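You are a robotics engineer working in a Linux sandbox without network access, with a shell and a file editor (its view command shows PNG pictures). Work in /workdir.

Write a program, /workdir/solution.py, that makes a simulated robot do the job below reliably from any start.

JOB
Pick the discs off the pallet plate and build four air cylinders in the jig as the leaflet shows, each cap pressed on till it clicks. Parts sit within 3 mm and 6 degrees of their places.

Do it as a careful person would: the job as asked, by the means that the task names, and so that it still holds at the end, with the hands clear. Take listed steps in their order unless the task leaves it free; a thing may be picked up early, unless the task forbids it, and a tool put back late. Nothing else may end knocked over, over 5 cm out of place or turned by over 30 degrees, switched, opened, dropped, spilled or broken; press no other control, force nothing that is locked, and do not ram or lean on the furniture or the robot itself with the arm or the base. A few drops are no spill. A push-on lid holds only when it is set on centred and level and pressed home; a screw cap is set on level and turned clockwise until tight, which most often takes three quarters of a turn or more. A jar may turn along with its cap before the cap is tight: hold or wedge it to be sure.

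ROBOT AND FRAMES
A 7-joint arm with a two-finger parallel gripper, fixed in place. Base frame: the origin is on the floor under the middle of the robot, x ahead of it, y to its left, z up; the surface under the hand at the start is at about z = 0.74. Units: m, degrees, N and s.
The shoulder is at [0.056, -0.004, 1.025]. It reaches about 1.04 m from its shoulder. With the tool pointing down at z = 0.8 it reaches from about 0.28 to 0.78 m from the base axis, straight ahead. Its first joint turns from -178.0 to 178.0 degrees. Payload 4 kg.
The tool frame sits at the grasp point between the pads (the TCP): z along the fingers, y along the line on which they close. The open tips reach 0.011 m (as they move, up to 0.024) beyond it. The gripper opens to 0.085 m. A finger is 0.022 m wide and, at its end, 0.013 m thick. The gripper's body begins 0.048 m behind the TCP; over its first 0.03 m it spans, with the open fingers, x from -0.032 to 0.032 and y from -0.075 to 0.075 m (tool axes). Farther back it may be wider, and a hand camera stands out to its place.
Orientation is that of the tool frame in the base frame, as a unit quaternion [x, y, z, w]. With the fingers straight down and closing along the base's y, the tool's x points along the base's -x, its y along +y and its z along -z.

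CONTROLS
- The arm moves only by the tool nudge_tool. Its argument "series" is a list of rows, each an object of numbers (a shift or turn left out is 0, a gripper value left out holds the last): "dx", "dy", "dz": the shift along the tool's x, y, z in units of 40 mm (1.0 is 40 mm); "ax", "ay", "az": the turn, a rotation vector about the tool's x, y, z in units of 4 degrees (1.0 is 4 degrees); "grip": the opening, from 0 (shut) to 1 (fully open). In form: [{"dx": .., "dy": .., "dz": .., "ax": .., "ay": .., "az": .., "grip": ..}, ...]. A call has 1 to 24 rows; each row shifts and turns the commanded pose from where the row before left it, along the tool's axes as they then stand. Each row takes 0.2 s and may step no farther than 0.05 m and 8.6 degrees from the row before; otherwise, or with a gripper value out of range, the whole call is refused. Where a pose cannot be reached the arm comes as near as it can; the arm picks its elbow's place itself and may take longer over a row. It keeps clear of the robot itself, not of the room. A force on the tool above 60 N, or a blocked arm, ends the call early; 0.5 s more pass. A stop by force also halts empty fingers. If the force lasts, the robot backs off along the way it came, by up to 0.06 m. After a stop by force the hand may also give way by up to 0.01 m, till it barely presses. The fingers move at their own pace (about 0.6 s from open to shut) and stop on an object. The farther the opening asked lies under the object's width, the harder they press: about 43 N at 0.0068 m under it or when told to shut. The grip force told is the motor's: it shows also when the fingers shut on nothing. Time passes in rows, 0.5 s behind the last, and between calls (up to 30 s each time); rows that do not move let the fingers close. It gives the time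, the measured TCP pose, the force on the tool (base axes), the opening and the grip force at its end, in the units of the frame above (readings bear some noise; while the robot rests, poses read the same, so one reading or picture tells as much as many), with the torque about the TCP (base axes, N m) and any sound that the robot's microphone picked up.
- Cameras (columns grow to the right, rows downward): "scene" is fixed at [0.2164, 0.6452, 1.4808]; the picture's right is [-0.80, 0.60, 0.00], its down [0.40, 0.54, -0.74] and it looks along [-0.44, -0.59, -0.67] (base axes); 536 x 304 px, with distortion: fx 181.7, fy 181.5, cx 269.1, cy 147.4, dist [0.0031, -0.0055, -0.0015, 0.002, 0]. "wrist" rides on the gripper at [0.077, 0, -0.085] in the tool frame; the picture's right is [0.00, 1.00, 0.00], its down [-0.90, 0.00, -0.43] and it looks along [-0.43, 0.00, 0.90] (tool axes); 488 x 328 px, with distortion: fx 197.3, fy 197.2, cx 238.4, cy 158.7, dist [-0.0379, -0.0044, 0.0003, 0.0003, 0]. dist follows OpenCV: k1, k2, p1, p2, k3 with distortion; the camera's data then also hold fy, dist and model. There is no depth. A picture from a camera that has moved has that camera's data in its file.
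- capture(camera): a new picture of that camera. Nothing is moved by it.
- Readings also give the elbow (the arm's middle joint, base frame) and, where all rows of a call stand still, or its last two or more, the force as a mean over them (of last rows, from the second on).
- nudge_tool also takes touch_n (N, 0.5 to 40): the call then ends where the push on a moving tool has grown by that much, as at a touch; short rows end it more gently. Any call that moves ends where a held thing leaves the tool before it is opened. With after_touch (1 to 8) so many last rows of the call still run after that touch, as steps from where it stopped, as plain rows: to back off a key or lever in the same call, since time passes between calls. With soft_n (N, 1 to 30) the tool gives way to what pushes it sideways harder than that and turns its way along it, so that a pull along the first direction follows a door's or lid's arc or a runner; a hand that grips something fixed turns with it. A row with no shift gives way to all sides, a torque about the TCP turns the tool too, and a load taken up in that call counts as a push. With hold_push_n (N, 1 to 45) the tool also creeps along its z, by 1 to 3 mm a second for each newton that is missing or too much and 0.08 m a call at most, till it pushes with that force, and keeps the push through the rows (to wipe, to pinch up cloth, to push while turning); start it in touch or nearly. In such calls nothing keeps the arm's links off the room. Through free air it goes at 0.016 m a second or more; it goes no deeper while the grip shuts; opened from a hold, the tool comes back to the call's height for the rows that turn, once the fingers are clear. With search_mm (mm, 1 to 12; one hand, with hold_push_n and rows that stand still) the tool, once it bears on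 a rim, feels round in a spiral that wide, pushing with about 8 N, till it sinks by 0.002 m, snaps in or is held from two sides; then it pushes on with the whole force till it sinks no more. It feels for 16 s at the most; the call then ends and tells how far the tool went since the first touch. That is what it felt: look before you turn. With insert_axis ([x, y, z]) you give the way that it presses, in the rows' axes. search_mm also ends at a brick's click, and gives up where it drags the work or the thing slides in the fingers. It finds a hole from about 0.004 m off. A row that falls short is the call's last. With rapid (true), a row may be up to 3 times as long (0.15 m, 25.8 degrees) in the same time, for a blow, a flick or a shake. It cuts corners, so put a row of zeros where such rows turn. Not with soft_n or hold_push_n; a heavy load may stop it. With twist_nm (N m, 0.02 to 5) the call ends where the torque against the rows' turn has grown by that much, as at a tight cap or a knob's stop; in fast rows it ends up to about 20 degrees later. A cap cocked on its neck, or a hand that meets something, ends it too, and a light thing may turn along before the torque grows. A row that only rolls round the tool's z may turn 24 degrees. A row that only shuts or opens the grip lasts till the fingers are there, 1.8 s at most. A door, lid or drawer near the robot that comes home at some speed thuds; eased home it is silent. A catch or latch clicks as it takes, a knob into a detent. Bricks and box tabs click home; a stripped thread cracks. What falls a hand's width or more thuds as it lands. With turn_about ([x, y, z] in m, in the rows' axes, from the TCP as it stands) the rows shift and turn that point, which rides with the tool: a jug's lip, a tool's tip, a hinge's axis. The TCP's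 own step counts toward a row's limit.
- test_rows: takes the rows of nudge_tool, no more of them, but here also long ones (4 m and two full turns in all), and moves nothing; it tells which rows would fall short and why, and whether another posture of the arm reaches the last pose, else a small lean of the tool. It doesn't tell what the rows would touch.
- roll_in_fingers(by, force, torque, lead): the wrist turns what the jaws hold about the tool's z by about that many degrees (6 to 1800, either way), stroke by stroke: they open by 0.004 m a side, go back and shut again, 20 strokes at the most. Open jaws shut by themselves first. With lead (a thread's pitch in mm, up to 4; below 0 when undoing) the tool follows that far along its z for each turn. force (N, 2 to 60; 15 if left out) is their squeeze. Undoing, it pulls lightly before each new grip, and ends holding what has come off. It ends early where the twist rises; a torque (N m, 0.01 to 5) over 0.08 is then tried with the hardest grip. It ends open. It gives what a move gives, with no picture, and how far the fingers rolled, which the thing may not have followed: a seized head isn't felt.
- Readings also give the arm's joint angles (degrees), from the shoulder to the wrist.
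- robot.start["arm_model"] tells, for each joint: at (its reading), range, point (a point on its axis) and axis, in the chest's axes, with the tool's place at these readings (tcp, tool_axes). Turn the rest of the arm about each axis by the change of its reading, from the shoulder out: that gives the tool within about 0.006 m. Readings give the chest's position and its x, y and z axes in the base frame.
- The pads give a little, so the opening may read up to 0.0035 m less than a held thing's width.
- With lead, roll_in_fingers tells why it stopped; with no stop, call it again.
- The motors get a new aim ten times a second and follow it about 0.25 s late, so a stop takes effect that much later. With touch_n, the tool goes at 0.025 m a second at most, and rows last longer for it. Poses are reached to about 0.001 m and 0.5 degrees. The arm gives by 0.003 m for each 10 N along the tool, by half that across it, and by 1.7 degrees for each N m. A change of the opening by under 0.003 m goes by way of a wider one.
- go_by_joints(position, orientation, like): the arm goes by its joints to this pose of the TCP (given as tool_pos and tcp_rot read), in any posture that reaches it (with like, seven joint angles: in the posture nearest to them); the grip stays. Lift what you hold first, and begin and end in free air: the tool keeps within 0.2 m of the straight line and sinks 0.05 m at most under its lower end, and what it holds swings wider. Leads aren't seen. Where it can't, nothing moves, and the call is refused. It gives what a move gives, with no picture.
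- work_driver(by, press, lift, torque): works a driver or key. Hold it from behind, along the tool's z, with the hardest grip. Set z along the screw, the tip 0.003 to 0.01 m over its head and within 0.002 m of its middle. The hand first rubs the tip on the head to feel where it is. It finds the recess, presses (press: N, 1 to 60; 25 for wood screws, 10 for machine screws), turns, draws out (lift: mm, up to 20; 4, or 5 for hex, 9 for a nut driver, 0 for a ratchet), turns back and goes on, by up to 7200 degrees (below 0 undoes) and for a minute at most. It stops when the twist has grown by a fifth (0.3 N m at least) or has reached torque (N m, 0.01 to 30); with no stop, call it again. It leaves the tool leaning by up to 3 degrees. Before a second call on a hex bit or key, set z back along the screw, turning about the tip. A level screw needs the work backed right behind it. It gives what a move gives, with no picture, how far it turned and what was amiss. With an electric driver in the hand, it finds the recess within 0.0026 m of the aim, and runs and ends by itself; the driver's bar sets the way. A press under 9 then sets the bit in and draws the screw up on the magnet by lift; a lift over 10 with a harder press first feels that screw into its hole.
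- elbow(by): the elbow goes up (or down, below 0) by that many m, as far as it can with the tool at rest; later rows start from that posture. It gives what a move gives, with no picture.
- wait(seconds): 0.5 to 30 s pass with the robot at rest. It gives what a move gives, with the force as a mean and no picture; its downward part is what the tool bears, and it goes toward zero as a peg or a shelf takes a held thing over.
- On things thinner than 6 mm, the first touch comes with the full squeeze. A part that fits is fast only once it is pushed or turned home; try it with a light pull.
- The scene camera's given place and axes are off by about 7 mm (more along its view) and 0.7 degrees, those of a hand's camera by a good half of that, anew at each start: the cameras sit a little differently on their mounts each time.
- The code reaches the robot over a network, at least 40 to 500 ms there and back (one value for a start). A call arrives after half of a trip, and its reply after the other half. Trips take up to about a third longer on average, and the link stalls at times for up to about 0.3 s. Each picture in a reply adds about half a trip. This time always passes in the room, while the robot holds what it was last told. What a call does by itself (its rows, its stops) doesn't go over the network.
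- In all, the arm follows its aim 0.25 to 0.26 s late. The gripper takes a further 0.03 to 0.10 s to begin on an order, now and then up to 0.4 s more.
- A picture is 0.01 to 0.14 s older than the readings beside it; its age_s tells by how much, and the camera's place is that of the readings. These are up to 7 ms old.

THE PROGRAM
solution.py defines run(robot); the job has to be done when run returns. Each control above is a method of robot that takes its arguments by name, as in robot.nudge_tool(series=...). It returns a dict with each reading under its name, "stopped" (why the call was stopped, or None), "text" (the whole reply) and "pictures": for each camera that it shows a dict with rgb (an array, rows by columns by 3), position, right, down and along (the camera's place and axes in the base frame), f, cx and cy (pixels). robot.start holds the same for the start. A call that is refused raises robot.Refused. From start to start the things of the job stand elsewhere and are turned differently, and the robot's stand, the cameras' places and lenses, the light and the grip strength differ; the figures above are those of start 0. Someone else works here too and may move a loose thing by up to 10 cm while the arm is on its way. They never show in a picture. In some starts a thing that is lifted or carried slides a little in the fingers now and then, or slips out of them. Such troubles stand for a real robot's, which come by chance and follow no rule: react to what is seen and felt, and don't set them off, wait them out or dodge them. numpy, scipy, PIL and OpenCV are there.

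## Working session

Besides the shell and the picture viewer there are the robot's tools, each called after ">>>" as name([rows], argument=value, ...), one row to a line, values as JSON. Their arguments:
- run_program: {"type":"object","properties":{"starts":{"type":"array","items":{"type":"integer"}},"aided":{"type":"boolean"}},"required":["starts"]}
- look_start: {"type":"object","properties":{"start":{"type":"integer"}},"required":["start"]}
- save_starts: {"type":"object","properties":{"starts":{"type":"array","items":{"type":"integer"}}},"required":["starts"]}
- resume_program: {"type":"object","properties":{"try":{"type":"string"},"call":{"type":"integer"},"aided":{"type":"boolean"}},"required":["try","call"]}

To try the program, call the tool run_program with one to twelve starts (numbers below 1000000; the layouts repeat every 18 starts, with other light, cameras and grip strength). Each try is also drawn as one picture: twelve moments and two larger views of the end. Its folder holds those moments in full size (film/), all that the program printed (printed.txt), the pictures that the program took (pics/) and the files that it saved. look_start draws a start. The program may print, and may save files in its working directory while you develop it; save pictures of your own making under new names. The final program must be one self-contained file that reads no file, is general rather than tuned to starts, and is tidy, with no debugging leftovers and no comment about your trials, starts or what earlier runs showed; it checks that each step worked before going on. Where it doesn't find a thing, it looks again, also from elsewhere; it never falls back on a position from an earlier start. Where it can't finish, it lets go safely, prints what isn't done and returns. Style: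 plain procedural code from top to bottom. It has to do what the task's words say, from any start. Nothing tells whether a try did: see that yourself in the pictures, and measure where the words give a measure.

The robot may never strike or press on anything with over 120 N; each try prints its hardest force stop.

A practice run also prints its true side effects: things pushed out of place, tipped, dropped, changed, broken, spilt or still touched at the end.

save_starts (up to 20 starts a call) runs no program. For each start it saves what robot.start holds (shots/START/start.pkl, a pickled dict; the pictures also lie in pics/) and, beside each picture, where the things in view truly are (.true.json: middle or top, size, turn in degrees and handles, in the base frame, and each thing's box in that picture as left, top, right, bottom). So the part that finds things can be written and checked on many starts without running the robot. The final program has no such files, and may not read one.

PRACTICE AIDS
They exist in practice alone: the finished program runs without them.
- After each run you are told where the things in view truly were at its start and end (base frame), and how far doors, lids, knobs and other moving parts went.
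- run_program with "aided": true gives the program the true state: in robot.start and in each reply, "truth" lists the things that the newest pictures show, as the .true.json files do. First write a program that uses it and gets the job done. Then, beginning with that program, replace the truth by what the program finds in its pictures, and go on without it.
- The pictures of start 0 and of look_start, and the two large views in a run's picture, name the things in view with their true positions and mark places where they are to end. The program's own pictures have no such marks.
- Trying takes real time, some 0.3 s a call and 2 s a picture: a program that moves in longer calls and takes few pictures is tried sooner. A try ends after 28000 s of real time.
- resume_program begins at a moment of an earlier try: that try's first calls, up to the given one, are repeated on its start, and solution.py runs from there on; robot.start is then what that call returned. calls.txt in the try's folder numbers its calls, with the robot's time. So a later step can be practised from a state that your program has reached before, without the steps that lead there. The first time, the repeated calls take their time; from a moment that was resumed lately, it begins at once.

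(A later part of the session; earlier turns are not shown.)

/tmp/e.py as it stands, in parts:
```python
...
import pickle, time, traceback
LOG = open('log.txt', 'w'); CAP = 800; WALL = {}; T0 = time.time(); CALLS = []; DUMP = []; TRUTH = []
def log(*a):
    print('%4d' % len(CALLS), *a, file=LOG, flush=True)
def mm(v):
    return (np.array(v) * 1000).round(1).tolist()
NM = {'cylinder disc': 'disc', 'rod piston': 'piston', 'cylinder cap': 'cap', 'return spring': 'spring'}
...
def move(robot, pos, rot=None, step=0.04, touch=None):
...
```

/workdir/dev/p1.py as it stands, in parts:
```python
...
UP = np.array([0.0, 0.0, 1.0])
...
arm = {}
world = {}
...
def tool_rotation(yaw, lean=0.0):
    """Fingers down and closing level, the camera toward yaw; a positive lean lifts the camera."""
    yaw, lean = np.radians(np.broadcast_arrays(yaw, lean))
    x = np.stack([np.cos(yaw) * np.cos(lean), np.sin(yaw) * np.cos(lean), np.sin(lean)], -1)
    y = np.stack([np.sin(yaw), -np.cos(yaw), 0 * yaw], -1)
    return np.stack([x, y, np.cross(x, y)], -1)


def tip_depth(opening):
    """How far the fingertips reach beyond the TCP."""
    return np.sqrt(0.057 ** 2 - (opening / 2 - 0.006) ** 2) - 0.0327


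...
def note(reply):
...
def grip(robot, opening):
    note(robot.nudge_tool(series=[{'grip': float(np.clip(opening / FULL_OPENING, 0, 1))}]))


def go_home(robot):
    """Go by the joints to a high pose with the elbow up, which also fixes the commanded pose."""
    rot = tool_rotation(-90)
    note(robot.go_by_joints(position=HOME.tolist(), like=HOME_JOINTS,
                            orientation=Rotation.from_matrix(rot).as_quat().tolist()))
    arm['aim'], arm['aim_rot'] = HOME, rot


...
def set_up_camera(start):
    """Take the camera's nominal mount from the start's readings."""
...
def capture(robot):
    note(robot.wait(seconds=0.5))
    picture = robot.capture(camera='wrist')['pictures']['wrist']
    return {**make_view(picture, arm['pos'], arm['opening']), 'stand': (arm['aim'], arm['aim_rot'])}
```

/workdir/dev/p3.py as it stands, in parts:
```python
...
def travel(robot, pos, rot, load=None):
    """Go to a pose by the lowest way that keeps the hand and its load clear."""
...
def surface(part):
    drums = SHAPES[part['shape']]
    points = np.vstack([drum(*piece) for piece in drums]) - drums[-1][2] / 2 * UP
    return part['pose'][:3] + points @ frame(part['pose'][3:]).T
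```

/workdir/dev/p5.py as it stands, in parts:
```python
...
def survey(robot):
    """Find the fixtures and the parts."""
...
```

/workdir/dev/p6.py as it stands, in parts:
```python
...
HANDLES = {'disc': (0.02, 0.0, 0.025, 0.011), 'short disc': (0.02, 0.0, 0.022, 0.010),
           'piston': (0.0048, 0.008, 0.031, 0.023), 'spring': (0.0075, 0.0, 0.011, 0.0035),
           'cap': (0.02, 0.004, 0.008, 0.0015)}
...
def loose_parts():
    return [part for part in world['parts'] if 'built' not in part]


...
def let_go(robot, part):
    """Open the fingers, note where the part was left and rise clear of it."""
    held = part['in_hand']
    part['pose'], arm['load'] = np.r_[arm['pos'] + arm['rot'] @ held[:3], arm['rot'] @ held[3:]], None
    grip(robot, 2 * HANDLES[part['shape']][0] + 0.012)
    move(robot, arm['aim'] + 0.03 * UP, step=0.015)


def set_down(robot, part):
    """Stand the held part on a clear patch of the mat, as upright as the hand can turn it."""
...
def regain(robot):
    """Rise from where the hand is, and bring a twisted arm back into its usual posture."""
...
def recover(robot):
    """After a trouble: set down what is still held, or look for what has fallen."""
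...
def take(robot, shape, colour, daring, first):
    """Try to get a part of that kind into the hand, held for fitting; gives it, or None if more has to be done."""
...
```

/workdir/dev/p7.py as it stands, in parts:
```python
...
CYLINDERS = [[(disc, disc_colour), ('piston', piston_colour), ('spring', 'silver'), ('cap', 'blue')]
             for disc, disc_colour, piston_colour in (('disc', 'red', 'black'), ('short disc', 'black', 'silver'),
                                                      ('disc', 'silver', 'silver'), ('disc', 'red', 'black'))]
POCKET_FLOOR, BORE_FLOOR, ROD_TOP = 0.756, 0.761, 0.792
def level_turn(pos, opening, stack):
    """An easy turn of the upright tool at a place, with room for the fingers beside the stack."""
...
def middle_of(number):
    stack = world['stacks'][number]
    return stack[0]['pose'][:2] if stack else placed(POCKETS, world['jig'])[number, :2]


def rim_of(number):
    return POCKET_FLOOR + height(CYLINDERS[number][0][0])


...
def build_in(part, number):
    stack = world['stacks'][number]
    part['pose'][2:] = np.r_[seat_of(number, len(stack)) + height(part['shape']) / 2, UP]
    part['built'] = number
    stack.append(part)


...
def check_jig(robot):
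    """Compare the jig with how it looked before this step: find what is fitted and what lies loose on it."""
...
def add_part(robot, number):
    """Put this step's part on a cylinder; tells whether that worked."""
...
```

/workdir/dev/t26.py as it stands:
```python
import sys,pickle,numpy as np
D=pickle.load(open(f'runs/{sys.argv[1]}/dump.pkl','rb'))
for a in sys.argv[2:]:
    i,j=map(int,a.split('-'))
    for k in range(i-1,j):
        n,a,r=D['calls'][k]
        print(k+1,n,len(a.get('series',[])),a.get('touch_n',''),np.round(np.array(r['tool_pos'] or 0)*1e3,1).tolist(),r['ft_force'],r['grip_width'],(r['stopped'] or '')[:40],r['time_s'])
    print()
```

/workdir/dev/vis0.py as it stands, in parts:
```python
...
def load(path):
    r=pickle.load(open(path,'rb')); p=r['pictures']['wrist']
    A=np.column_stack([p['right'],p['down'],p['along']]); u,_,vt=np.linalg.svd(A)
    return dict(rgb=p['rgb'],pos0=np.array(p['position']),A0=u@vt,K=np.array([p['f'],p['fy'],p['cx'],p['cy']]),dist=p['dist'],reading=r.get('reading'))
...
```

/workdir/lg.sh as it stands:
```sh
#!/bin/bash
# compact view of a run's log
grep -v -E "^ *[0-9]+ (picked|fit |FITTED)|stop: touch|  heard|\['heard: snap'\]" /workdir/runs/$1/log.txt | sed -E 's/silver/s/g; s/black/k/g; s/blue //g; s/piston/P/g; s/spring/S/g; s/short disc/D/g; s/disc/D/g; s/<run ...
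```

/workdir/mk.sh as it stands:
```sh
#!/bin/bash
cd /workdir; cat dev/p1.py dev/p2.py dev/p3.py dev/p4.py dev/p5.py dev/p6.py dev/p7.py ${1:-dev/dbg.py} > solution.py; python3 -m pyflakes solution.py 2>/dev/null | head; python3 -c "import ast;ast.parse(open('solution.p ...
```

View /workdir/v/a.png

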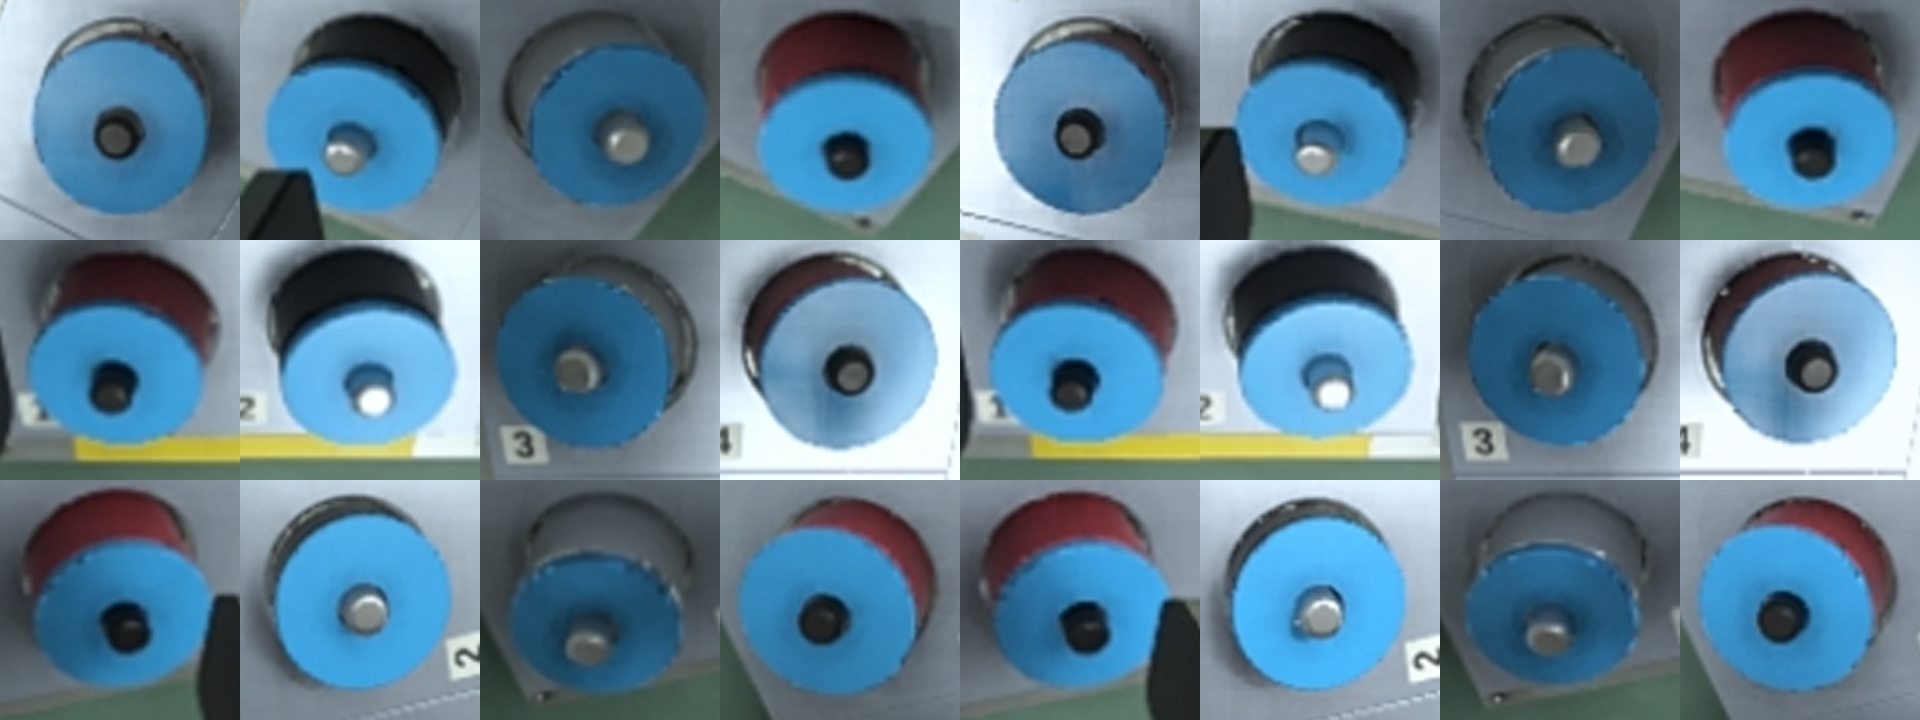

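```bash
cd /workdir && cat > dev/exp2.py <<'E'

def show(robot, tag):
    v = capture(robot); m = middle_of(NUM)
    log(tag, mm(arm['pos']), [(t['name'].split()[1], t['foot_top_z'], t['tilt'], mm(t['centre'][:2] - m)) for t in TRUTH if t['name'] in NM and np.linalg.norm(t['centre'][:2] - m) < 0.02])
    return v
def creep(robot, foot_of, count):
    out = []
    for k in range(count):
        r = note(robot.nudge_tool(series=[{'dz': 0.0005 / 0.04}] + [{}] * 5))
        arm['aim'] = arm['aim'] - 0.0005 * UP
        snap = any('snap' in s for s in arm['heard']); arm['heard'] = []
        out.append('%.1f:%.1f%s' % (foot_of(arm['pos'][2]) * 1e3, r['ft_force'][2], '*SNAP*' if snap else ''))
        if r['ft_force'][2] > 13: break
    log('EXP creep', ' '.join(out))
    arm['aim'] = arm['pos']
_fit = fit
def fit(robot, part, number):
    global NUM; NUM = number
    if part['shape'] != 'cap' or not HELD(number): return _fit(robot, part, number)
    held = part['in_hand']; foot = held[:3] - held[3:] * 0.004
    rot = level_turn(np.r_[middle_of(number), 0.78 + foot[2]], 0.052, world['stacks'][number])
    origin = np.r_[middle_of(number), 0] - rot @ foot
    travel(robot, origin + (ROD_TOP + 0.016) * UP, rot, part)
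    move(robot, origin + 0.783 * UP, rot, 0.002, touch=3)
    show(robot, 'EXP held')
    creep(robot, lambda z: z - origin[2], 34)
    show(robot, 'EXP held down')
    let_go(robot, part); build_in(part, number)
def press_cap(robot, number):
    stack, opening = world['stacks'][number], 0.017
    show(robot, 'EXP placed')
    top = surface(stack[3])[:, 2].max() + tip_depth(opening)
    rot = level_turn(np.r_[stack[1]['pose'][:2], top], opening, stack)
    grip(robot, opening)
    above = np.r_[stack[1]['pose'][:2], ROD_TOP + tip_depth(opening) + 0.005]
    travel(robot, above + 0.012 * UP, rot)
    move(robot, above, rot)
    move(robot, np.r_[above[:2], 0.7875 + tip_depth(opening)], rot, 0.002, touch=3)
    creep(robot, lambda z: z - tip_depth(opening) - 0.008, 28)
    regain(robot)
    show(robot, 'EXP pressed')
    grip(robot, 0.052)
    c = np.r_[middle_of(number), 0.778]
    rot = tool_rotation(-135 if number == 1 else 135)
    z = rim_of(number) + 0.0015 + tip_depth(0.04)
    travel(robot, np.r_[c[:2], z + 0.03], rot); move(robot, np.r_[c[:2], z], rot, 0.005)
    grip(robot, 0.0325)
    move(robot, np.r_[c[:2], z + 0.004], rot, 0.002); show(robot, 'EXP lifted %s' % mm(arm['opening']))
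    move(robot, np.r_[c[:2], z], rot, 0.002); grip(robot, 0.052); regain(robot); show(robot, 'EXP end')
    return True
def _run(robot):
    global HELD
    arm.update(heard=[], load=None)
    world.update(parts=[], stacks=[[] for _ in CYLINDERS], tried=[], disc_lost=False, dbg=[])
    note(robot.start); set_up_camera(robot.start); go_home(robot); survey(robot)
    HELD = lambda number: (world['jig'][0] < 0.475) == (number == 1)
    for step in range(4):
        world['step'] = step
        for number in (1, 0):
            HANDLES['cap'] = (0.02, 0.004, 0.008, 0.0042 if HELD(number) else 0.0015)
            add_part(robot, number)
        if step == 0: world['before'] = check_jig(robot)
E
cat dev/dbg.py dev/exp2.py | sed 's/CAP = 800/CAP = 480/' > /tmp/e.py; ./mk.sh /tmp/e.py
```

```text
(no output)
```

>>> run_program(starts=[27,34], aided=true)

```text
start 27: the program ran to its end; ended at 614 s after 394 calls; force stops 0; side effects: none; picture: runs/019_start27/film.png
truly, at the start (base frame, m): cylinder disc middle [0.459, 0.383, 0.798], turned -90.0 degrees; rod piston middle [0.541, -0.157, 0.763], turned -51.0 degrees; return spring middle [0.377, 0.19, 0.745], turned 74.0 degrees; cylinder disc middle [0.521, 0.257, 0.797], turned -90.0 degrees; rod piston middle [0.315, -0.052, 0.755], turned -55.0 degrees; return spring middle [0.692, -0.174, 0.745], turned 108.0 degrees; cylinder disc middle [0.521, 0.383, 0.798], turned -90.0 degrees; rod piston middle [0.464, -0.174, 0.763], turned -37.0 degrees; return spring middle [0.504, -0.344, 0.745], turned -47.0 degrees; cylinder disc middle [0.459, 0.257, 0.798], turned -90.0 degrees; rod piston middle [0.627, -0.1, 0.755], turned -158.0 degrees; return spring middle [0.481, -0.221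, 0.753], turned 45.0 degrees; cylinder cap middle [0.45, -0.365, 0.744], turned 133.0 degrees; cylinder cap middle [0.625, -0.277, 0.744], turned 83.0 degrees; cylinder cap middle [0.363, -0.313, 0.744], turned -56.0 degrees; cylinder cap middle [0.349, -0.138, 0.744], turned 121.0 degrees
truly, at the end (base frame, m): rod piston middle [0.541, -0.157, 0.763], turned -51.0 degrees; return spring middle [0.377, 0.19, 0.745], turned 74.0 degrees; cylinder disc middle [0.413, 0.031, 0.767], turned -104.0 degrees; rod piston middle [0.464, -0.174, 0.763], turned -37.0 degrees; return spring middle [0.504, -0.344, 0.745], turned -47.0 degrees; cylinder disc middle [0.412, 0.108, 0.768], turned -89.0 degrees; rod piston middle [0.413, 0.109, 0.776], turned -157.0 degrees; cylinder cap middle [0.45, -0.365, 0.744], turned 133.0 degrees; cylinder cap middle [0.412, 0.108, 0.781], turned 82.0 degrees; cylinder cap middle [0.363, -0.313, 0.744], turned -56.0 degrees; cylinder cap middle [0.413, 0.031, 0.78], turned 123.0 degrees; pallet plate middle [0.49, 0.32, 0.767], turned 0.0 degrees; leaflet middle [0.764, 0.07, 0.873], turned -90.0 degrees

start 34: the program ran to its end; ended at 636 s after 374 calls; force stops 0; side effects: none; picture: runs/019_start34/film.png
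truly, at the start (base frame, m): cylinder disc middle [0.509, 0.383, 0.798], turned -90.0 degrees; rod piston middle [0.59, -0.149, 0.763], turned 71.0 degrees; return spring middle [0.718, -0.271, 0.745], turned 120.0 degrees; cylinder disc middle [0.571, 0.257, 0.797], turned -90.0 degrees; rod piston middle [0.613, -0.089, 0.763], turned 6.0 degrees; return spring middle [0.381, -0.008, 0.745], turned -19.0 degrees; cylinder disc middle [0.571, 0.383, 0.798], turned -90.0 degrees; rod piston middle [0.675, -0.18, 0.755], turned -159.0 degrees; return spring middle [0.486, -0.28, 0.753], turned 121.0 degrees; cylinder disc middle [0.509, 0.257, 0.798], turned -90.0 degrees; rod piston middle [0.347, 0.115, 0.755], turned -67.0 degrees; return spring middle [0.483, -0.05, 0.745], turned 135.0 degrees; cylinder cap middle [0.583, -0.315, 0.746], turned -144.0 degrees; cylinder cap middle [0.629, -0.009, 0.744], turned -58.0 degrees; cylinder cap middle [0.519, -0.219, 0.752], turned 103.0 degrees; cylinder cap middle [0.47, -0.133, 0.752], turned -22.0 degrees
truly, at the end (base frame, m): cylinder disc middle [0.509, 0.383, 0.798], turned -90.0 degrees; cylinder disc middle [0.461, 0.031, 0.767], turned -104.0 degrees; rod piston middle [0.613, -0.089, 0.763], turned 6.0 degrees; return spring middle [0.381, -0.008, 0.745], turned -19.0 degrees; cylinder disc middle [0.571, 0.383, 0.798], turned -90.0 degrees; cylinder disc middle [0.462, 0.107, 0.768], turned -89.0 degrees; rod piston middle [0.462, 0.107, 0.776], turned -66.0 degrees; cylinder cap middle [0.583, -0.315, 0.746], turned -144.0 degrees; cylinder cap middle [0.629, -0.009, 0.744], turned -58.0 degrees; cylinder cap middle [0.461, 0.031, 0.78], turned 101.0 degrees; cylinder cap middle [0.462, 0.107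, 0.781], turned -23.0 degrees; pallet plate middle [0.54, 0.32, 0.767], turned 0.0 degrees; leaflet middle [0.791, 0.082, 0.873], turned -93.0 degrees
```

```bash
cd /workdir; for r in 019_start27 019_start34; do ./lg.sh $r 700 | grep -E "EXP|TROUB|grasp cap|END|Error"; done
```

```text
 264 grasp cap [-100,-208,4] L0.41 err[-0.2,-0.3,0.0] -> cost 3.7 d1 bite 3.8 open 54 yaw -105 lean 0
 275 EXP held [413.8,32.1,805.5] [('D',[0.756,0.778],0,[-0.5,0.1]),('P',[0.761,0.792],0,[0.5,0.1]),('cap',[0.778,0.803],18,[0.5,1.1])]
 294 EXP creep 782.7:0.4 781.5:-0.3 781.5:-0.1 780.6:-0.5 780.3:0.2 779.4:-0.2 779.3:-0.4 778.4:1.5 778.4:0.6 778.2:2.9 778.2:2.2 778.2:3.3 778.1:5.6 778.1:5.7 778.0:8.0 777.9:7.3 777.9:10.9 777.9:9.6 777.8:13.4
 296 EXP held down [414.5,32.8,800.5] [('D',[0.756,0.779],1,[0.5,0.1]),('P',[0.761,0.792],0,[1.5,1.1]),('cap',[0.773,0.799],18,[0.5,1.1])]
 300 EXP placed [413.4,32.6,826.5] [('D',[0.756,0.778],0,[0.5,0.1]),('P',[0.761,0.792],0,[1.5,1.1]),('cap',[0.776,0.784],0,[0.5,0.1])]
 315 EXP creep 775.8:-0.2 775.8:0.4 775.6:2.6 775.5:3.3 775.5:2.9 776.3:8.3*SNAP* 776.3:7.7 776.2:10.5 776.2:9.4 776.2:10.5 776.2:13.6
 319 EXP pressed [411.9,31.3,853.6] [('D',[0.756,0.778],0,[0.5,0.1]),('P',[0.761,0.792],0,[1.5,0.1]),('cap',[0.777,0.785],0,[0.5,0.1])]
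 326 EXP lifted 39.3 [412.2,30.4,802.8] [('D',[0.756,0.778],0,[0.5,0.1]),('P',[0.761,0.792],0,[0.5,0.1]),('cap',[0.781,0.789],0,[0.5,0.1])]
 332 EXP end [411.6,30.3,848.8] [('D',[0.756,0.778],0,[0.5,0.1]),('P',[0.761,0.792],0,[0.5,0.1]),('cap',[0.776,0.784],0,[0.5,0.1])]
 343 grasp cap [175,-347,4] L0.43 err[-0.4,-0.3,0.0] -> cost 0.2 d1 bite 6.5 open 54 yaw 0 lean 0
 358 EXP placed [413.4,110.5,839.0] [('D',[0.756,0.781],0,[1.3,0.3]),('P',[0.761,0.792],0,[1.3,0.3]),('cap',[0.778,0.786],0,[1.3,-0.7])]
 377 EXP creep 779.1:-0.1 778.4:-0.2 778.4:0.0 778.2:2.8 778.2:2.4 778.2:2.3 777.0:2.3*SNAP* 777.0:1.8 777.0:3.7 777.0:5.0 777.0:5.9 776.9:6.9 776.9:7.2 776.9:10.5 776.8:14.0
 381 EXP pressed [414.3,110.6,853.6] [('D',[0.756,0.781],0,[1.3,-0.7]),('P',[0.761,0.792],0,[1.3,0.3]),('cap',[0.777,0.785],0,[1.3,-0.7])]
 388 EXP lifted 39.8 [411.5,108.9,807.0] [('D',[0.76,0.785],0,[0.3,-0.7]),('P',[0.765,0.796],0,[1.3,0.3]),('cap',[0.781,0.789],0,[0.3,-0.7])]
 394 EXP end [411.3,109.0,853.5] [('D',[0.756,0.781],0,[0.3,-0.7]),('P',[0.761,0.792],0,[1.3,0.3]),('cap',[0.777,0.785],0,[0.3,-0.7])]
 394 END cpu 70 time None wall 721 {'go_by_joints': (8,1),'nudge_tool': (504,258),'wait': (57,63),'capture': (72,63),'elbow': (11,9)}
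 240 grasp cap [20,-289,12] L0.45 err[0.5,-0.2,0.0] -> cost 0.0 d1 bite 6.5 open 54 yaw 0 lean 0
 253 EXP placed [463.0,31.5,838.9] [('D',[0.756,0.778],0,[0.3,0.6]),('P',[0.761,0.792],0,[1.3,0.6]),('cap',[0.776,0.784],0,[0.3,0.6])]
 276 EXP creep 779.3:0.0 777.9:0.0 778.2:-0.1 777.0:0.0 777.0:-0.8 776.5:0.7 776.4:0.6 775.8:1.2 775.8:0.9 775.8:2.3 775.6:4.8 775.6:4.8 775.9:8.1*SNAP* 775.9:9.6 775.8:8.7 775.8:8.3 775.8:10.9 775.8:11.8 775.7:13.1
 280 EXP pressed [463.5,30.5,851.9] [('D',[0.756,0.778],0,[-0.7,0.6]),('P',[0.761,0.792],0,[0.3,0.6]),('cap',[0.777,0.785],0,[-0.7,0.6])]
 287 EXP lifted 39.3 [460.4,31.0,802.4] [('D',[0.756,0.778],0,[-0.7,0.6]),('P',[0.761,0.792],0,[-0.7,0.6]),('cap',[0.78,0.789],0,[-0.7,0.6])]
 293 EXP end [461.0,30.4,850.0] [('D',[0.756,0.778],0,[-0.7,0.6]),('P',[0.761,0.792],0,[-0.7,0.6]),('cap',[0.776,0.784],0,[-0.7,0.6])]
 304 grasp cap [-29,-202,12] L0.44 err[0.3,0.3,0.0] -> cost 2.6 d1 bite 3.8 open 54 yaw 90 lean 0
 316 EXP held [462.1,109.6,805.8] [('D',[0.756,0.781],0,[0.3,-0.2]),('P',[0.761,0.792],0,[1.3,-0.2]),('cap',[0.783,0.792],0,[0.3,-0.2])]
 335 EXP creep 783.2:-0.8 782.1:0.1 782.1:0.6 781.0:0.2 780.1:-0.1 780.1:-0.1 780.0:2.9 780.0:2.1 780.0:2.1 780.0:2.4 779.9:5.4 779.9:7.9 779.8:6.2 779.8:7.0 779.7:8.2 779.6:10.2 779.6:10.4 779.1:11.8 779.0:13.1
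 337 EXP held down [463.0,109.5,801.3] [('D',[0.756,0.781],0,[1.3,-0.2]),('P',[0.761,0.792],0,[1.3,-0.2]),('cap',[0.779,0.787],0,[1.3,-0.2])]
 341 EXP placed [461.8,108.7,824.9] [('D',[0.756,0.781],0,[0.3,-0.2]),('P',[0.761,0.792],0,[0.3,-0.2]),('cap',[0.778,0.786],0,[0.3,-0.2])]
 357 EXP creep 778.1:2.3 778.1:2.1 777.9:4.9 777.9:4.5 777.3:5.5*SNAP* 777.2:7.1 777.2:7.3 777.2:9.1 777.2:8.8 777.2:10.6 777.2:11.4 777.1:13.5
 361 EXP pressed [460.9,109.7,853.6] [('D',[0.756,0.781],0,[0.3,-0.2]),('P',[0.761,0.792],0,[0.3,-0.2]),('cap',[0.777,0.785],0,[0.3,-0.2])]
 368 EXP lifted 39.9 [461.5,108.9,805.3] [('D',[0.76,0.785],0,[1.3,-1.2]),('P',[0.765,0.796],0,[1.3,-1.2]),('cap',[0.781,0.789],0,[1.3,-1.2])]
 374 EXP end [461.6,108.3,852.4] [('D',[0.756,0.781],0,[0.3,-2.2]),('P',[0.761,0.792],0,[0.3,-2.2]),('cap',[0.777,0.785],0,[0.3,-2.2])]
 374 END cpu 72 time None wall 720 {'go_by_joints': (3,1),'nudge_tool': (507,250),'wait': (58,57),'capture': (68,57),'elbow': (14,9)}
```

```bash
cd /workdir && python3 - <<'E'
import json,glob,collections,pickle
C=collections.Counter()
for f in glob.glob('shots/*/pics/*.true.json'):
    T=json.load(open(f)); T=T['things'] if isinstance(T,dict) else T
    for t in T:
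        if t.get('tilt',0)==0: C[t['name'],tuple(t['size'])]+=1
for k,v in sorted(C.items()): print(k,v)
print(json.dumps(T[:3])[:900]); 
T=json.load(open(f)); print([k for k in T] if isinstance(T,dict) else '')
for run in ('018_start21','018_start50','017_start48','017_start22'):
    D=pickle.load(open(f'runs/{run}/dump.pkl','rb'))
    for d in D['dump']:
        if d['kind']=='check' and d['step']==2: print(run,[(t['name'][-6:],t['centre'],t['size'][2],t['foot_top_z'],t['tilt']) for t in d['truth'] if 'spring' in t['name'] and t['centre'][2]>0.76])
E
ls v | head -80; ls start0 start0/pics
```

```text
('cylinder cap', (0.04, 0.04, 0.008)) 100
('cylinder disc', (0.04, 0.04, 0.022)) 36
('cylinder disc', (0.04, 0.04, 0.025)) 108
('leaflet', (0.42, 0.193, 0.265)) 2
('pallet plate', (0.115, 0.185, 0.044)) 12
('return spring', (0.015, 0.015, 0.011)) 110
('rod piston', (0.029, 0.029, 0.031)) 140
[{"name": "cylinder disc", "centre": [0.609, 0.333, 0.798], "size": [0.04, 0.04, 0.025], "yaw": -90.0, "tilt": 0, "foot_top_z": [0.786, 0.811], "box": [199, 109, 209, 116]}, {"name": "rod piston", "centre": [0.497, -0.211, 0.755], "size": [0.029, 0.029, 0.031], "yaw": 3.0, "tilt": 0, "foot_top_z": [0.74, 0.771], "box": [265, 181, 273, 192]}, {"name": "return spring", "centre": [0.687, -0.238, 0.753], "size": [0.015, 0.015, 0.011], "yaw": -42.0, "tilt": 0, "foot_top_z": [0.748, 0.759]}]
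['time_s', 'things']
018_start21 [('spring', [0.513, -0.069, 0.772], 0.011, [0.767, 0.778], 0)]
018_start50 [('spring', [0.637, -0.017, 0.772], 0.011, [0.767, 0.778], 0)]
017_start48 [('spring', [0.563, 0.058, 0.772], 0.011, [0.767, 0.778], 0), ('spring', [0.639, 0.058, 0.772], 0.011, [0.767, 0.778], 0), ('spring', [0.564, -0.018, 0.772], 0.011, [0.767, 0.778], 0), ('spring', [0.638, -0.019, 0.772], 0.011, [0.767, 0.778], 0)]
017_start22 [('spring', [0.537, -0.018, 0.772], 0.011, [0.767, 0.778], 0), ('spring', [0.539, 0.058, 0.772], 0.011, [0.767, 0.778], 0), ('spring', [0.461, -0.019, 0.772], 0.011, [0.767, 0.778], 0), ('spring', [0.464, 0.057, 0.772], 0.011, [0.767, 0.778], 0)]
a.png
a.txt
all0.png
all1.png
all2.png
b.txt
log.txt
s0.png
s1.png
s2.png
s3.png
w0.png
w1.png
w2.png
w3.png
x.png
y.png
y0.png
y1.png
start0:
pics

start0/pics:
000_scene.json
000_scene.png
000_wrist.json
000_wrist.png
```

```bash
cd /workdir && cat > dev/exp2.py <<'E'

def show(robot, tag):
    v = capture(robot); m = middle_of(NUM)
    log(tag, mm(arm['pos'][2]), CALLS[-2][2]['ft_force'], [(t['name'].split()[1], t['foot_top_z'], t['tilt'], t['yaw']) for t in TRUTH if t['name'] in NM and np.linalg.norm(t['centre'][:2] - m) < 0.02])
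    return v
def trial(robot, number, part, tag):
    global NUM; NUM = number
    stack = world['stacks'][number]
    for k in range(4):
        try:
            held = take(robot, 'cap', 'blue', k, [part])
        except Trouble as e:
            recover(robot); held = None
        if held: break
        part = min([p for p in loose_parts() if p['shape'] == 'cap'], key=lambda p: np.linalg.norm(p['pose'][:2] - arm['pos'][:2]))
    arm['heard'] = []
    fit(robot, held, number)
    show(robot, 'EXP %s placed' % tag)
    ok = press_cap(robot, number)
    show(robot, 'EXP pressed %s' % ok)
    grip(robot, 0.052)
    c = middle_of(number)
    rot = level_turn(np.r_[c, 0.8], 0.052, stack)
    z = rim_of(number) + 0.002 + tip_depth(0.04)
    travel(robot, np.r_[c, z + 0.03], rot); move(robot, np.r_[c, z], rot, 0.005)
    grip(robot, 0.0325); show(robot, 'EXP gripped tips %.1f w %s' % ((arm['pos'][2] - tip_depth(0.04)) * 1e3, mm(arm['opening'])))
    move(robot, np.r_[c, z + 0.004], rot, 0.001); show(robot, 'EXP lifted')
    disc = [t for t in TRUTH if t['name'] == 'cylinder disc' and np.linalg.norm(t['centre'][:2] - c) < 0.02]
    if disc and disc[0]['foot_top_z'][0] > 0.7575:
        move(robot, np.r_[c, z], rot, 0.002); grip(robot, 0.052); regain(robot); show(robot, 'EXP HOLDS'); return True
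    stack.pop(); del held['built']
    held['in_hand'] = np.r_[0, 0, tip_depth(0.04) + 0.001, 0, 0, -1]; arm['load'] = held
    move(robot, np.r_[c, z + 0.035], rot, 0.005)
    set_down(robot, held); return False
def _run(robot):
    arm.update(heard=[], load=None)
    world.update(parts=[], stacks=[[] for _ in CYLINDERS], tried=[], disc_lost=False, dbg=[])
    note(robot.start); set_up_camera(robot.start); go_home(robot); survey(robot)
    T = robot.start['truth']; T = T['things'] if isinstance(T, dict) else T
    caps = [np.array(t['centre']) for t in T if t['name'] == 'cylinder cap']
    full = world['jig'][0] < 0.475
    log('EXP caps', len(caps), 'full', full)
    world['step'] = 0
    add_part(robot, 1); add_part(robot, 0)
    world['before'] = check_jig(robot)
    for step in (1, 2):
        world['step'] = step
        if full: add_part(robot, 1)
        for n in (0,) if full else (0, 1):
            world['stacks'][n].append({**world['stacks'][n][0], 'shape': ('piston', 'spring')[step - 1], 'pose': np.r_[middle_of(n), 0.772, UP]})
    world['step'] = 3
    def cap(k): return min([p for p in loose_parts() if p['shape'] == 'cap'], key=lambda p: np.linalg.norm(p['pose'][:2] - caps[k][:2]))
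    trial(robot, 0, cap(3), 'RED cap4')
    for k in (2, 0, 1):
        if trial(robot, 1, cap(k), 'BLACK cap%d' % (k + 1)): break
E
cat dev/dbg.py dev/exp2.py | sed 's/CAP = 800/CAP = 480/' > /tmp/e.py; ./mk.sh /tmp/e.py
```

```text
(no output)
```

>>> run_program(starts=[27,34], aided=true)

```text
start 27: the program ran to its end; ended at 486 s after 303 calls; force stops 0; side effects: none; picture: runs/020_start27/film.png
truly, at the start (base frame, m): cylinder disc middle [0.459, 0.383, 0.798], turned -90.0 degrees; rod piston middle [0.541, -0.157, 0.763], turned -51.0 degrees; return spring middle [0.377, 0.19, 0.745], turned 74.0 degrees; cylinder disc middle [0.521, 0.257, 0.797], turned -90.0 degrees; rod piston middle [0.315, -0.052, 0.755], turned -55.0 degrees; return spring middle [0.692, -0.174, 0.745], turned 108.0 degrees; cylinder disc middle [0.521, 0.383, 0.798], turned -90.0 degrees; rod piston middle [0.464, -0.174, 0.763], turned -37.0 degrees; return spring middle [0.504, -0.344, 0.745], turned -47.0 degrees; cylinder disc middle [0.459, 0.257, 0.798], turned -90.0 degrees; rod piston middle [0.627, -0.1, 0.755], turned -158.0 degrees; return spring middle [0.481, -0.221, 0.753], turned 45.0 degrees; cylinder cap middle [0.45, -0.365, 0.744], turned 133.0 degrees; cylinder cap middle [0.625, -0.277, 0.744], turned 83.0 degrees; cylinder cap middle [0.363, -0.313, 0.744], turned -56.0 degrees; cylinder cap middle [0.349, -0.138, 0.744], turned 121.0 degrees
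truly, at the end (base frame, m): cylinder disc middle [0.459, 0.383, 0.798], turned -90.0 degrees; rod piston middle [0.541, -0.157, 0.763], turned -51.0 degrees; return spring middle [0.377, 0.19, 0.745], turned 74.0 degrees; cylinder disc middle [0.413, 0.031, 0.767], turned -104.0 degrees; rod piston middle [0.413, 0.031, 0.776], turned -55.0 degrees; rod piston middle [0.464, -0.174, 0.763], turned -37.0 degrees; cylinder disc middle [0.412, 0.108, 0.768], turned -90.0 degrees; rod piston middle [0.627, -0.1, 0.755], turned -158.0 degrees; return spring middle [0.429, -0.215, 0.753], turned 52.0 degrees; cylinder cap middle [0.45, -0.365, 0.744], turned 133.0 degrees; cylinder cap middle [0.625, -0.277, 0.744], turned 83.0 degrees; cylinder cap middle [0.413, 0.031, 0.781], turned -57.0 degrees; cylinder cap middle [0.412, 0.108, 0.781], turned 135.0 degrees; pallet plate middle [0.49, 0.32, 0.767], turned 0.0 degrees; leaflet middle [0.764, 0.07, 0.873], turned -90.0 degrees
cylinder 2, spring: the fingers did not close on the part

start 34: the program ran to its end; ended at 337 s after 201 calls; force stops 0; side effects: none; picture: runs/020_start34/film.png
truly, at the start (base frame, m): cylinder disc middle [0.509, 0.383, 0.798], turned -90.0 degrees; rod piston middle [0.59, -0.149, 0.763], turned 71.0 degrees; return spring middle [0.718, -0.271, 0.745], turned 120.0 degrees; cylinder disc middle [0.571, 0.257, 0.797], turned -90.0 degrees; rod piston middle [0.613, -0.089, 0.763], turned 6.0 degrees; return spring middle [0.381, -0.008, 0.745], turned -19.0 degrees; cylinder disc middle [0.571, 0.383, 0.798], turned -90.0 degrees; rod piston middle [0.675, -0.18, 0.755], turned -159.0 degrees; return spring middle [0.486, -0.28, 0.753], turned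 121.0 degrees; cylinder disc middle [0.509, 0.257, 0.798], turned -90.0 degrees; rod piston middle [0.347, 0.115, 0.755], turned -67.0 degrees; return spring middle [0.483, -0.05, 0.745], turned 135.0 degrees; cylinder cap middle [0.583, -0.315, 0.746], turned -144.0 degrees; cylinder cap middle [0.629, -0.009, 0.744], turned -58.0 degrees; cylinder cap middle [0.519, -0.219, 0.752], turned 103.0 degrees; cylinder cap middle [0.47, -0.133, 0.752], turned -22.0 degrees
truly, at the end (base frame, m): cylinder disc middle [0.509, 0.383, 0.798], turned -90.0 degrees; rod piston middle [0.59, -0.149, 0.763], turned 71.0 degrees; cylinder disc middle [0.462, 0.031, 0.767], turned -103.0 degrees; rod piston middle [0.613, -0.089, 0.763], turned 6.0 degrees; return spring middle [0.381, -0.008, 0.745], turned -19.0 degrees; cylinder disc middle [0.571, 0.383, 0.798], turned -90.0 degrees; cylinder disc middle [0.463, 0.108, 0.768], turned -89.0 degrees; rod piston middle [0.347, 0.115, 0.755], turned -67.0 degrees; return spring middle [0.483, -0.05, 0.745], turned 135.0 degrees; cylinder cap middle [0.629, -0.009, 0.744], turned -58.0 degrees; cylinder cap middle [0.462, 0.031, 0.781], turned 132.0 degrees; cylinder cap middle [0.463, 0.108, 0.781], turned -21.0 degrees; pallet plate middle [0.54, 0.32, 0.767], turned 0.0 degrees; leaflet middle [0.791, 0.082, 0.873], turned -93.0 degrees
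```

```bash
cd /workdir; for r in 020_start27 020_start34; do grep -E "EXP|TROUB|END|Error|heard" runs/$r/log.txt | cut -c1-220 | sed 's/, /,/g'; done
```

```text
  60 EXP caps 4 full True
 150 TROUBLE <run_path>.Trouble: the fingers did not close on the part [479.9,-221.3,775.4] 29.6 [-14.0,44.0,21.0,101.0,-22.0,40.0,-103.0]
 228 EXP RED cap4 placed 832.9 [0.7,0.1,-0.1] [('disc',[0.756,0.781],0,-90.0),('cap',[0.778,0.786],0,135.0)]
 234     ['heard: snap']
 238 EXP pressed True 857.2 [-0.2,0.4,-0.3] [('disc',[0.756,0.781],0,-90.0),('cap',[0.777,0.785],0,135.0)]
 244 EXP gripped tips 785.6 w 33.2 808.2 [-0.8,0.1,6.2] [('disc',[0.756,0.781],0,-90.0),('cap',[0.777,0.785],0,135.0)]
 247 EXP lifted 809.2 [0.4,0.7,0.7] [('disc',[0.756,0.781],0,-90.0),('cap',[0.777,0.785],0,135.0)]
 279 EXP BLACK cap3 placed 839.2 [0.7,0.0,0.0] [('disc',[0.756,0.778],0,-104.0),('piston',[0.761,0.792],0,-55.0),('cap',[0.776,0.784],0,-57.0)]
 284     ['heard: snap']
 288 EXP pressed True 854.5 [0.3,-0.8,-0.3] [('disc',[0.756,0.778],0,-104.0),('piston',[0.761,0.792],0,-55.0),('cap',[0.777,0.785],0,-57.0)]
 294 EXP gripped tips 778.6 w 39.2 801.2 [0.9,0.2,-0.5] [('disc',[0.756,0.779],0,-104.0),('piston',[0.761,0.792],0,-55.0),('cap',[0.777,0.785],0,-57.0)]
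 297 EXP lifted 805.9 [-0.1,0.3,0.2] [('disc',[0.761,0.783],0,-104.0),('piston',[0.766,0.797],0,-55.0),('cap',[0.782,0.79],0,-57.0)]
 303 EXP HOLDS 852.0 [0.4,-0.2,0.1] [('disc',[0.756,0.778],0,-104.0),('piston',[0.761,0.792],0,-55.0),('cap',[0.777,0.785],0,-57.0)]
 303 END cpu 78 time None wall 559 {'go_by_joints': (9,1),'nudge_tool': (343,187),'wait': (54,53),'capture': (62,53),'elbow': (13,9)}
  60 EXP caps 4 full False
 131 EXP RED cap4 placed 832.8 [0.2,-0.6,-0.1] [('disc',[0.756,0.781],0,-90.0),('cap',[0.778,0.786],0,-22.0)]
 135     ['heard: snap']
 140 EXP pressed True 858.0 [-0.3,0.7,-0.4] [('disc',[0.756,0.781],0,-90.0),('cap',[0.777,0.785],0,-22.0)]
 146 EXP gripped tips 785.5 w 31.4 807.6 [-0.2,0.9,3.8] [('disc',[0.756,0.782],1,-89.0),('cap',[0.777,0.786],1,-22.0)]
 149 EXP lifted 809.7 [0.7,-0.2,-0.3] [('disc',[0.756,0.781],0,-89.0),('cap',[0.777,0.785],0,-21.0)]
 177 EXP BLACK cap3 placed 830.0 [0.1,-0.5,0.4] [('disc',[0.756,0.778],0,-103.0),('cap',[0.776,0.784],0,132.0)]
 181     ['heard: snap']
 186 EXP pressed True 853.6 [-0.4,0.0,0.0] [('disc',[0.756,0.778],0,-103.0),('cap',[0.777,0.785],0,132.0)]
 192 EXP gripped tips 779.4 w 39.2 802.0 [-1.8,2.1,0.8] [('disc',[0.756,0.779],0,-103.0),('cap',[0.777,0.785],0,132.0)]
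 195 EXP lifted 805.3 [-0.4,2.1,0.4] [('disc',[0.759,0.782],0,-103.0),('cap',[0.78,0.789],0,132.0)]
 201 EXP HOLDS 852.0 [-0.2,-0.4,0.1] [('disc',[0.756,0.778],0,-103.0),('cap',[0.777,0.785],0,132.0)]
 201 END cpu 63 time None wall 384 {'go_by_joints': (3,1),'nudge_tool': (225,116),'wait': (41,41),'capture': (52,41),'elbow': (3,2)}
```

```bash
cd /workdir && cat > dev/exp2.py <<'E'

def show(robot, tag):
    v = capture(robot); m = middle_of(NUM)
    log(tag, mm(arm['pos'][2]), CALLS[-2][2]['ft_force'], [(t['name'].split()[1], t['foot_top_z'], t['tilt'], t['yaw']) for t in TRUTH if t['name'] in NM and np.linalg.norm(t['centre'][:2] - m) < 0.02])
    return v
def trial(robot, number, part, tag):
    global NUM; NUM = number
    for k in range(4):
        try:
            held = take(robot, 'cap', 'blue', k, [part])
        except Trouble as e:
            recover(robot); held = None
        if held: break
        part = min([p for p in loose_parts() if p['shape'] == 'cap'], key=lambda p: np.linalg.norm(p['pose'][:2] - arm['pos'][:2]))
    arm['heard'] = []
    fit(robot, held, number)
    show(robot, 'EXP %s placed' % tag)
    n = len(CALLS)
    ok = press_cap(robot, number)
    log('EXP   ', [(mm(c[2]['tool_pos'][2] - tip_depth(0.017) - 0.008), c[2]['ft_force'][2]) for c in CALLS[n:] if 'touch_n' in c[1]])
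    show(robot, 'EXP pressed %s' % ok)
def pull(robot, number):
    global NUM; NUM = number
    stack = world['stacks'][number]
    grip(robot, 0.047)
    c = middle_of(number)
    rot = level_turn(np.r_[c, 0.8], 0.047, stack)
    z = rim_of(number) + 0.001 + tip_depth(0.04)
    travel(robot, np.r_[c, z + 0.03], rot); move(robot, np.r_[c, z], rot, 0.003, touch=3)
    grip(robot, 0.036); tag = 'tips %.1f w %s' % ((arm['pos'][2] - tip_depth(0.04)) * 1e3, mm(arm['opening']))
    move(robot, np.r_[c, z + 0.004], rot, 0.001); show(robot, 'EXP lifted %d %s' % (number + 1, tag))
    move(robot, np.r_[c, z], rot, 0.002); grip(robot, 0.052); regain(robot); show(robot, 'EXP back')
def _run(robot):
    arm.update(heard=[], load=None)
    world.update(parts=[], stacks=[[] for _ in CYLINDERS], tried=[], disc_lost=False, dbg=[])
    note(robot.start); set_up_camera(robot.start); go_home(robot); survey(robot)
    T = robot.start['truth']; T = T['things'] if isinstance(T, dict) else T
    caps = [np.array(t['centre']) for t in T if t['name'] == 'cylinder cap']
    order = (3, 0, 1, 2) if world['jig'][0] < 0.475 else (1, 3, 2, 0)
    world['step'] = 0
    for n in range(4): add_part(robot, n)
    world['before'] = check_jig(robot)
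    for step in (1, 2):
        for n in range(4):
            world['stacks'][n].append({**world['stacks'][n][0], 'shape': ('piston', 'spring')[step - 1], 'pose': np.r_[middle_of(n), 0.772, UP]})
    world['step'] = 3
    def cap(k): return min([p for p in loose_parts() if p['shape'] == 'cap'], key=lambda p: np.linalg.norm(p['pose'][:2] - caps[k][:2]))
    for n, k in enumerate(order): trial(robot, n, cap(k), 'pocket %d cap%d' % (n + 1, k + 1))
    for n in range(4): pull(robot, n)
E
cat dev/dbg.py dev/exp2.py | sed 's/CAP = 800/CAP = 480/' > /tmp/e.py; ./mk.sh /tmp/e.py; python3 dev/t26.py 017_start48 654-657
```

```text
654 nudge_tool 1  [562.4, -19.4, 820.3] [0.9, -0.3, -0.1] 0.0172  1240.5
655 nudge_tool 9 3 [562.3, -19.5, 808.2] [-0.1, -0.2, 0.7] 0.0172 stopped in row 9: the force on the tool  1243.1
656 nudge_tool 4 30 [562.5, -19.3, 808.1] [-3.1, -1.2, 6.2] 0.0175  1244.6
657 nudge_tool 2  [562.6, -19.4, 825.4] [-0.1, 0.4, 0.0] 0.0174  1245.8
```

>>> run_program(starts=[27,34], aided=true)

```text
start 27: the program ran to its end; ended at 499 s after 329 calls; force stops 0; side effects: none; picture: runs/021_start27/film.png
truly, at the start (base frame, m): cylinder disc middle [0.459, 0.383, 0.798], turned -90.0 degrees; rod piston middle [0.541, -0.157, 0.763], turned -51.0 degrees; return spring middle [0.377, 0.19, 0.745], turned 74.0 degrees; cylinder disc middle [0.521, 0.257, 0.797], turned -90.0 degrees; rod piston middle [0.315, -0.052, 0.755], turned -55.0 degrees; return spring middle [0.692, -0.174, 0.745], turned 108.0 degrees; cylinder disc middle [0.521, 0.383, 0.798], turned -90.0 degrees; rod piston middle [0.464, -0.174, 0.763], turned -37.0 degrees; return spring middle [0.504, -0.344, 0.745], turned -47.0 degrees; cylinder disc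 middle [0.459, 0.257, 0.798], turned -90.0 degrees; rod piston middle [0.627, -0.1, 0.755], turned -158.0 degrees; return spring middle [0.481, -0.221, 0.753], turned 45.0 degrees; cylinder cap middle [0.45, -0.365, 0.744], turned 133.0 degrees; cylinder cap middle [0.625, -0.277, 0.744], turned 83.0 degrees; cylinder cap middle [0.363, -0.313, 0.744], turned -56.0 degrees; cylinder cap middle [0.349, -0.138, 0.744], turned 121.0 degrees
truly, at the end (base frame, m): cylinder disc middle [0.487, 0.032, 0.769], turned -89.0 degrees; rod piston middle [0.541, -0.157, 0.763], turned -51.0 degrees; cylinder disc middle [0.412, 0.031, 0.767], turned -93.0 degrees; rod piston middle [0.315, -0.052, 0.755], turned -55.0 degrees; cylinder disc middle [0.488, 0.109, 0.768], turned -105.0 degrees; rod piston middle [0.464, -0.174, 0.763], turned -37.0 degrees; cylinder disc middle [0.412, 0.108, 0.768], turned -90.0 degrees; rod piston middle [0.627, -0.1, 0.755], turned -158.0 degrees; cylinder cap middle [0.412, 0.031, 0.781], turned -175.0 degrees; cylinder cap middle [0.489, 0.109, 0.781], turned 82.0 degrees; cylinder cap middle [0.487, 0.032, 0.782], turned -58.0 degrees; cylinder cap middle [0.412, 0.108, 0.781], turned 126.0 degrees; leaflet middle [0.764, 0.07, 0.873], turned -90.0 degrees; pallet plate middle [0.49, 0.32, 0.767], turned 0.0 degrees

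start 34: the program ran to its end; ended at 496 s after 286 calls; force stops 0; side effects: none; picture: runs/021_start34/film.png
truly, at the start (base frame, m): cylinder disc middle [0.509, 0.383, 0.798], turned -90.0 degrees; rod piston middle [0.59, -0.149, 0.763], turned 71.0 degrees; return spring middle [0.718, -0.271, 0.745], turned 120.0 degrees; cylinder disc middle [0.571, 0.257, 0.797], turned -90.0 degrees; rod piston middle [0.613, -0.089, 0.763], turned 6.0 degrees; return spring middle [0.381, -0.008, 0.745], turned -19.0 degrees; cylinder disc middle [0.571, 0.383, 0.798], turned -90.0 degrees; rod piston middle [0.675, -0.18, 0.755], turned -159.0 degrees; return spring middle [0.486, -0.28, 0.753], turned 121.0 degrees; cylinder disc middle [0.509, 0.257, 0.798], turned -90.0 degrees; rod piston middle [0.347, 0.115, 0.755], turned -67.0 degrees; return spring middle [0.483, -0.05, 0.745], turned 135.0 degrees; cylinder cap middle [0.583, -0.315, 0.746], turned -144.0 degrees; cylinder cap middle [0.629, -0.009, 0.744], turned -58.0 degrees; cylinder cap middle [0.519, -0.219, 0.752], turned 103.0 degrees; cylinder cap middle [0.47, -0.133, 0.752], turned -22.0 degrees
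truly, at the end (base frame, m): cylinder disc middle [0.538, 0.032, 0.768], turned -90.0 degrees; rod piston middle [0.59, -0.149, 0.763], turned 71.0 degrees; return spring middle [0.718, -0.271, 0.745], turned 120.0 degrees; cylinder disc middle [0.463, 0.031, 0.767], turned -91.0 degrees; rod piston middle [0.613, -0.089, 0.763], turned 6.0 degrees; cylinder disc middle [0.538, 0.108, 0.768], turned -96.0 degrees; rod piston middle [0.675, -0.18, 0.755], turned -159.0 degrees; return spring middle [0.486, -0.28, 0.753], turned 121.0 degrees; cylinder disc middle [0.463, 0.107, 0.768], turned -105.0 degrees; rod piston middle [0.347, 0.115, 0.755], turned -67.0 degrees; cylinder cap middle [0.59, -0.311, 0.748], turned -173.0 degrees; cylinder cap middle [0.463, 0.107, 0.781], turned -52.0 degrees; cylinder cap middle [0.539, 0.108, 0.782], turned 145.0 degrees; cylinder cap middle [0.463, 0.031, 0.781], turned -22.0 degrees; air valve middle [0.607, -0.649, 0.779], turned -89.0 degrees; gasket middle [0.505, -0.649, 0.757], turned -90.0 degrees
CRASH  File "solution.py", line 1380, in move
    return _move(robot, pos, rot, step, touch)
  File "solution.py", line 136, in move
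    raise Trouble(stopped or 'the arm fell short of its aim')
<run_path>.Trouble: stopped in row 1: the held thing left the tool; the commanded pose is now the measured one
```

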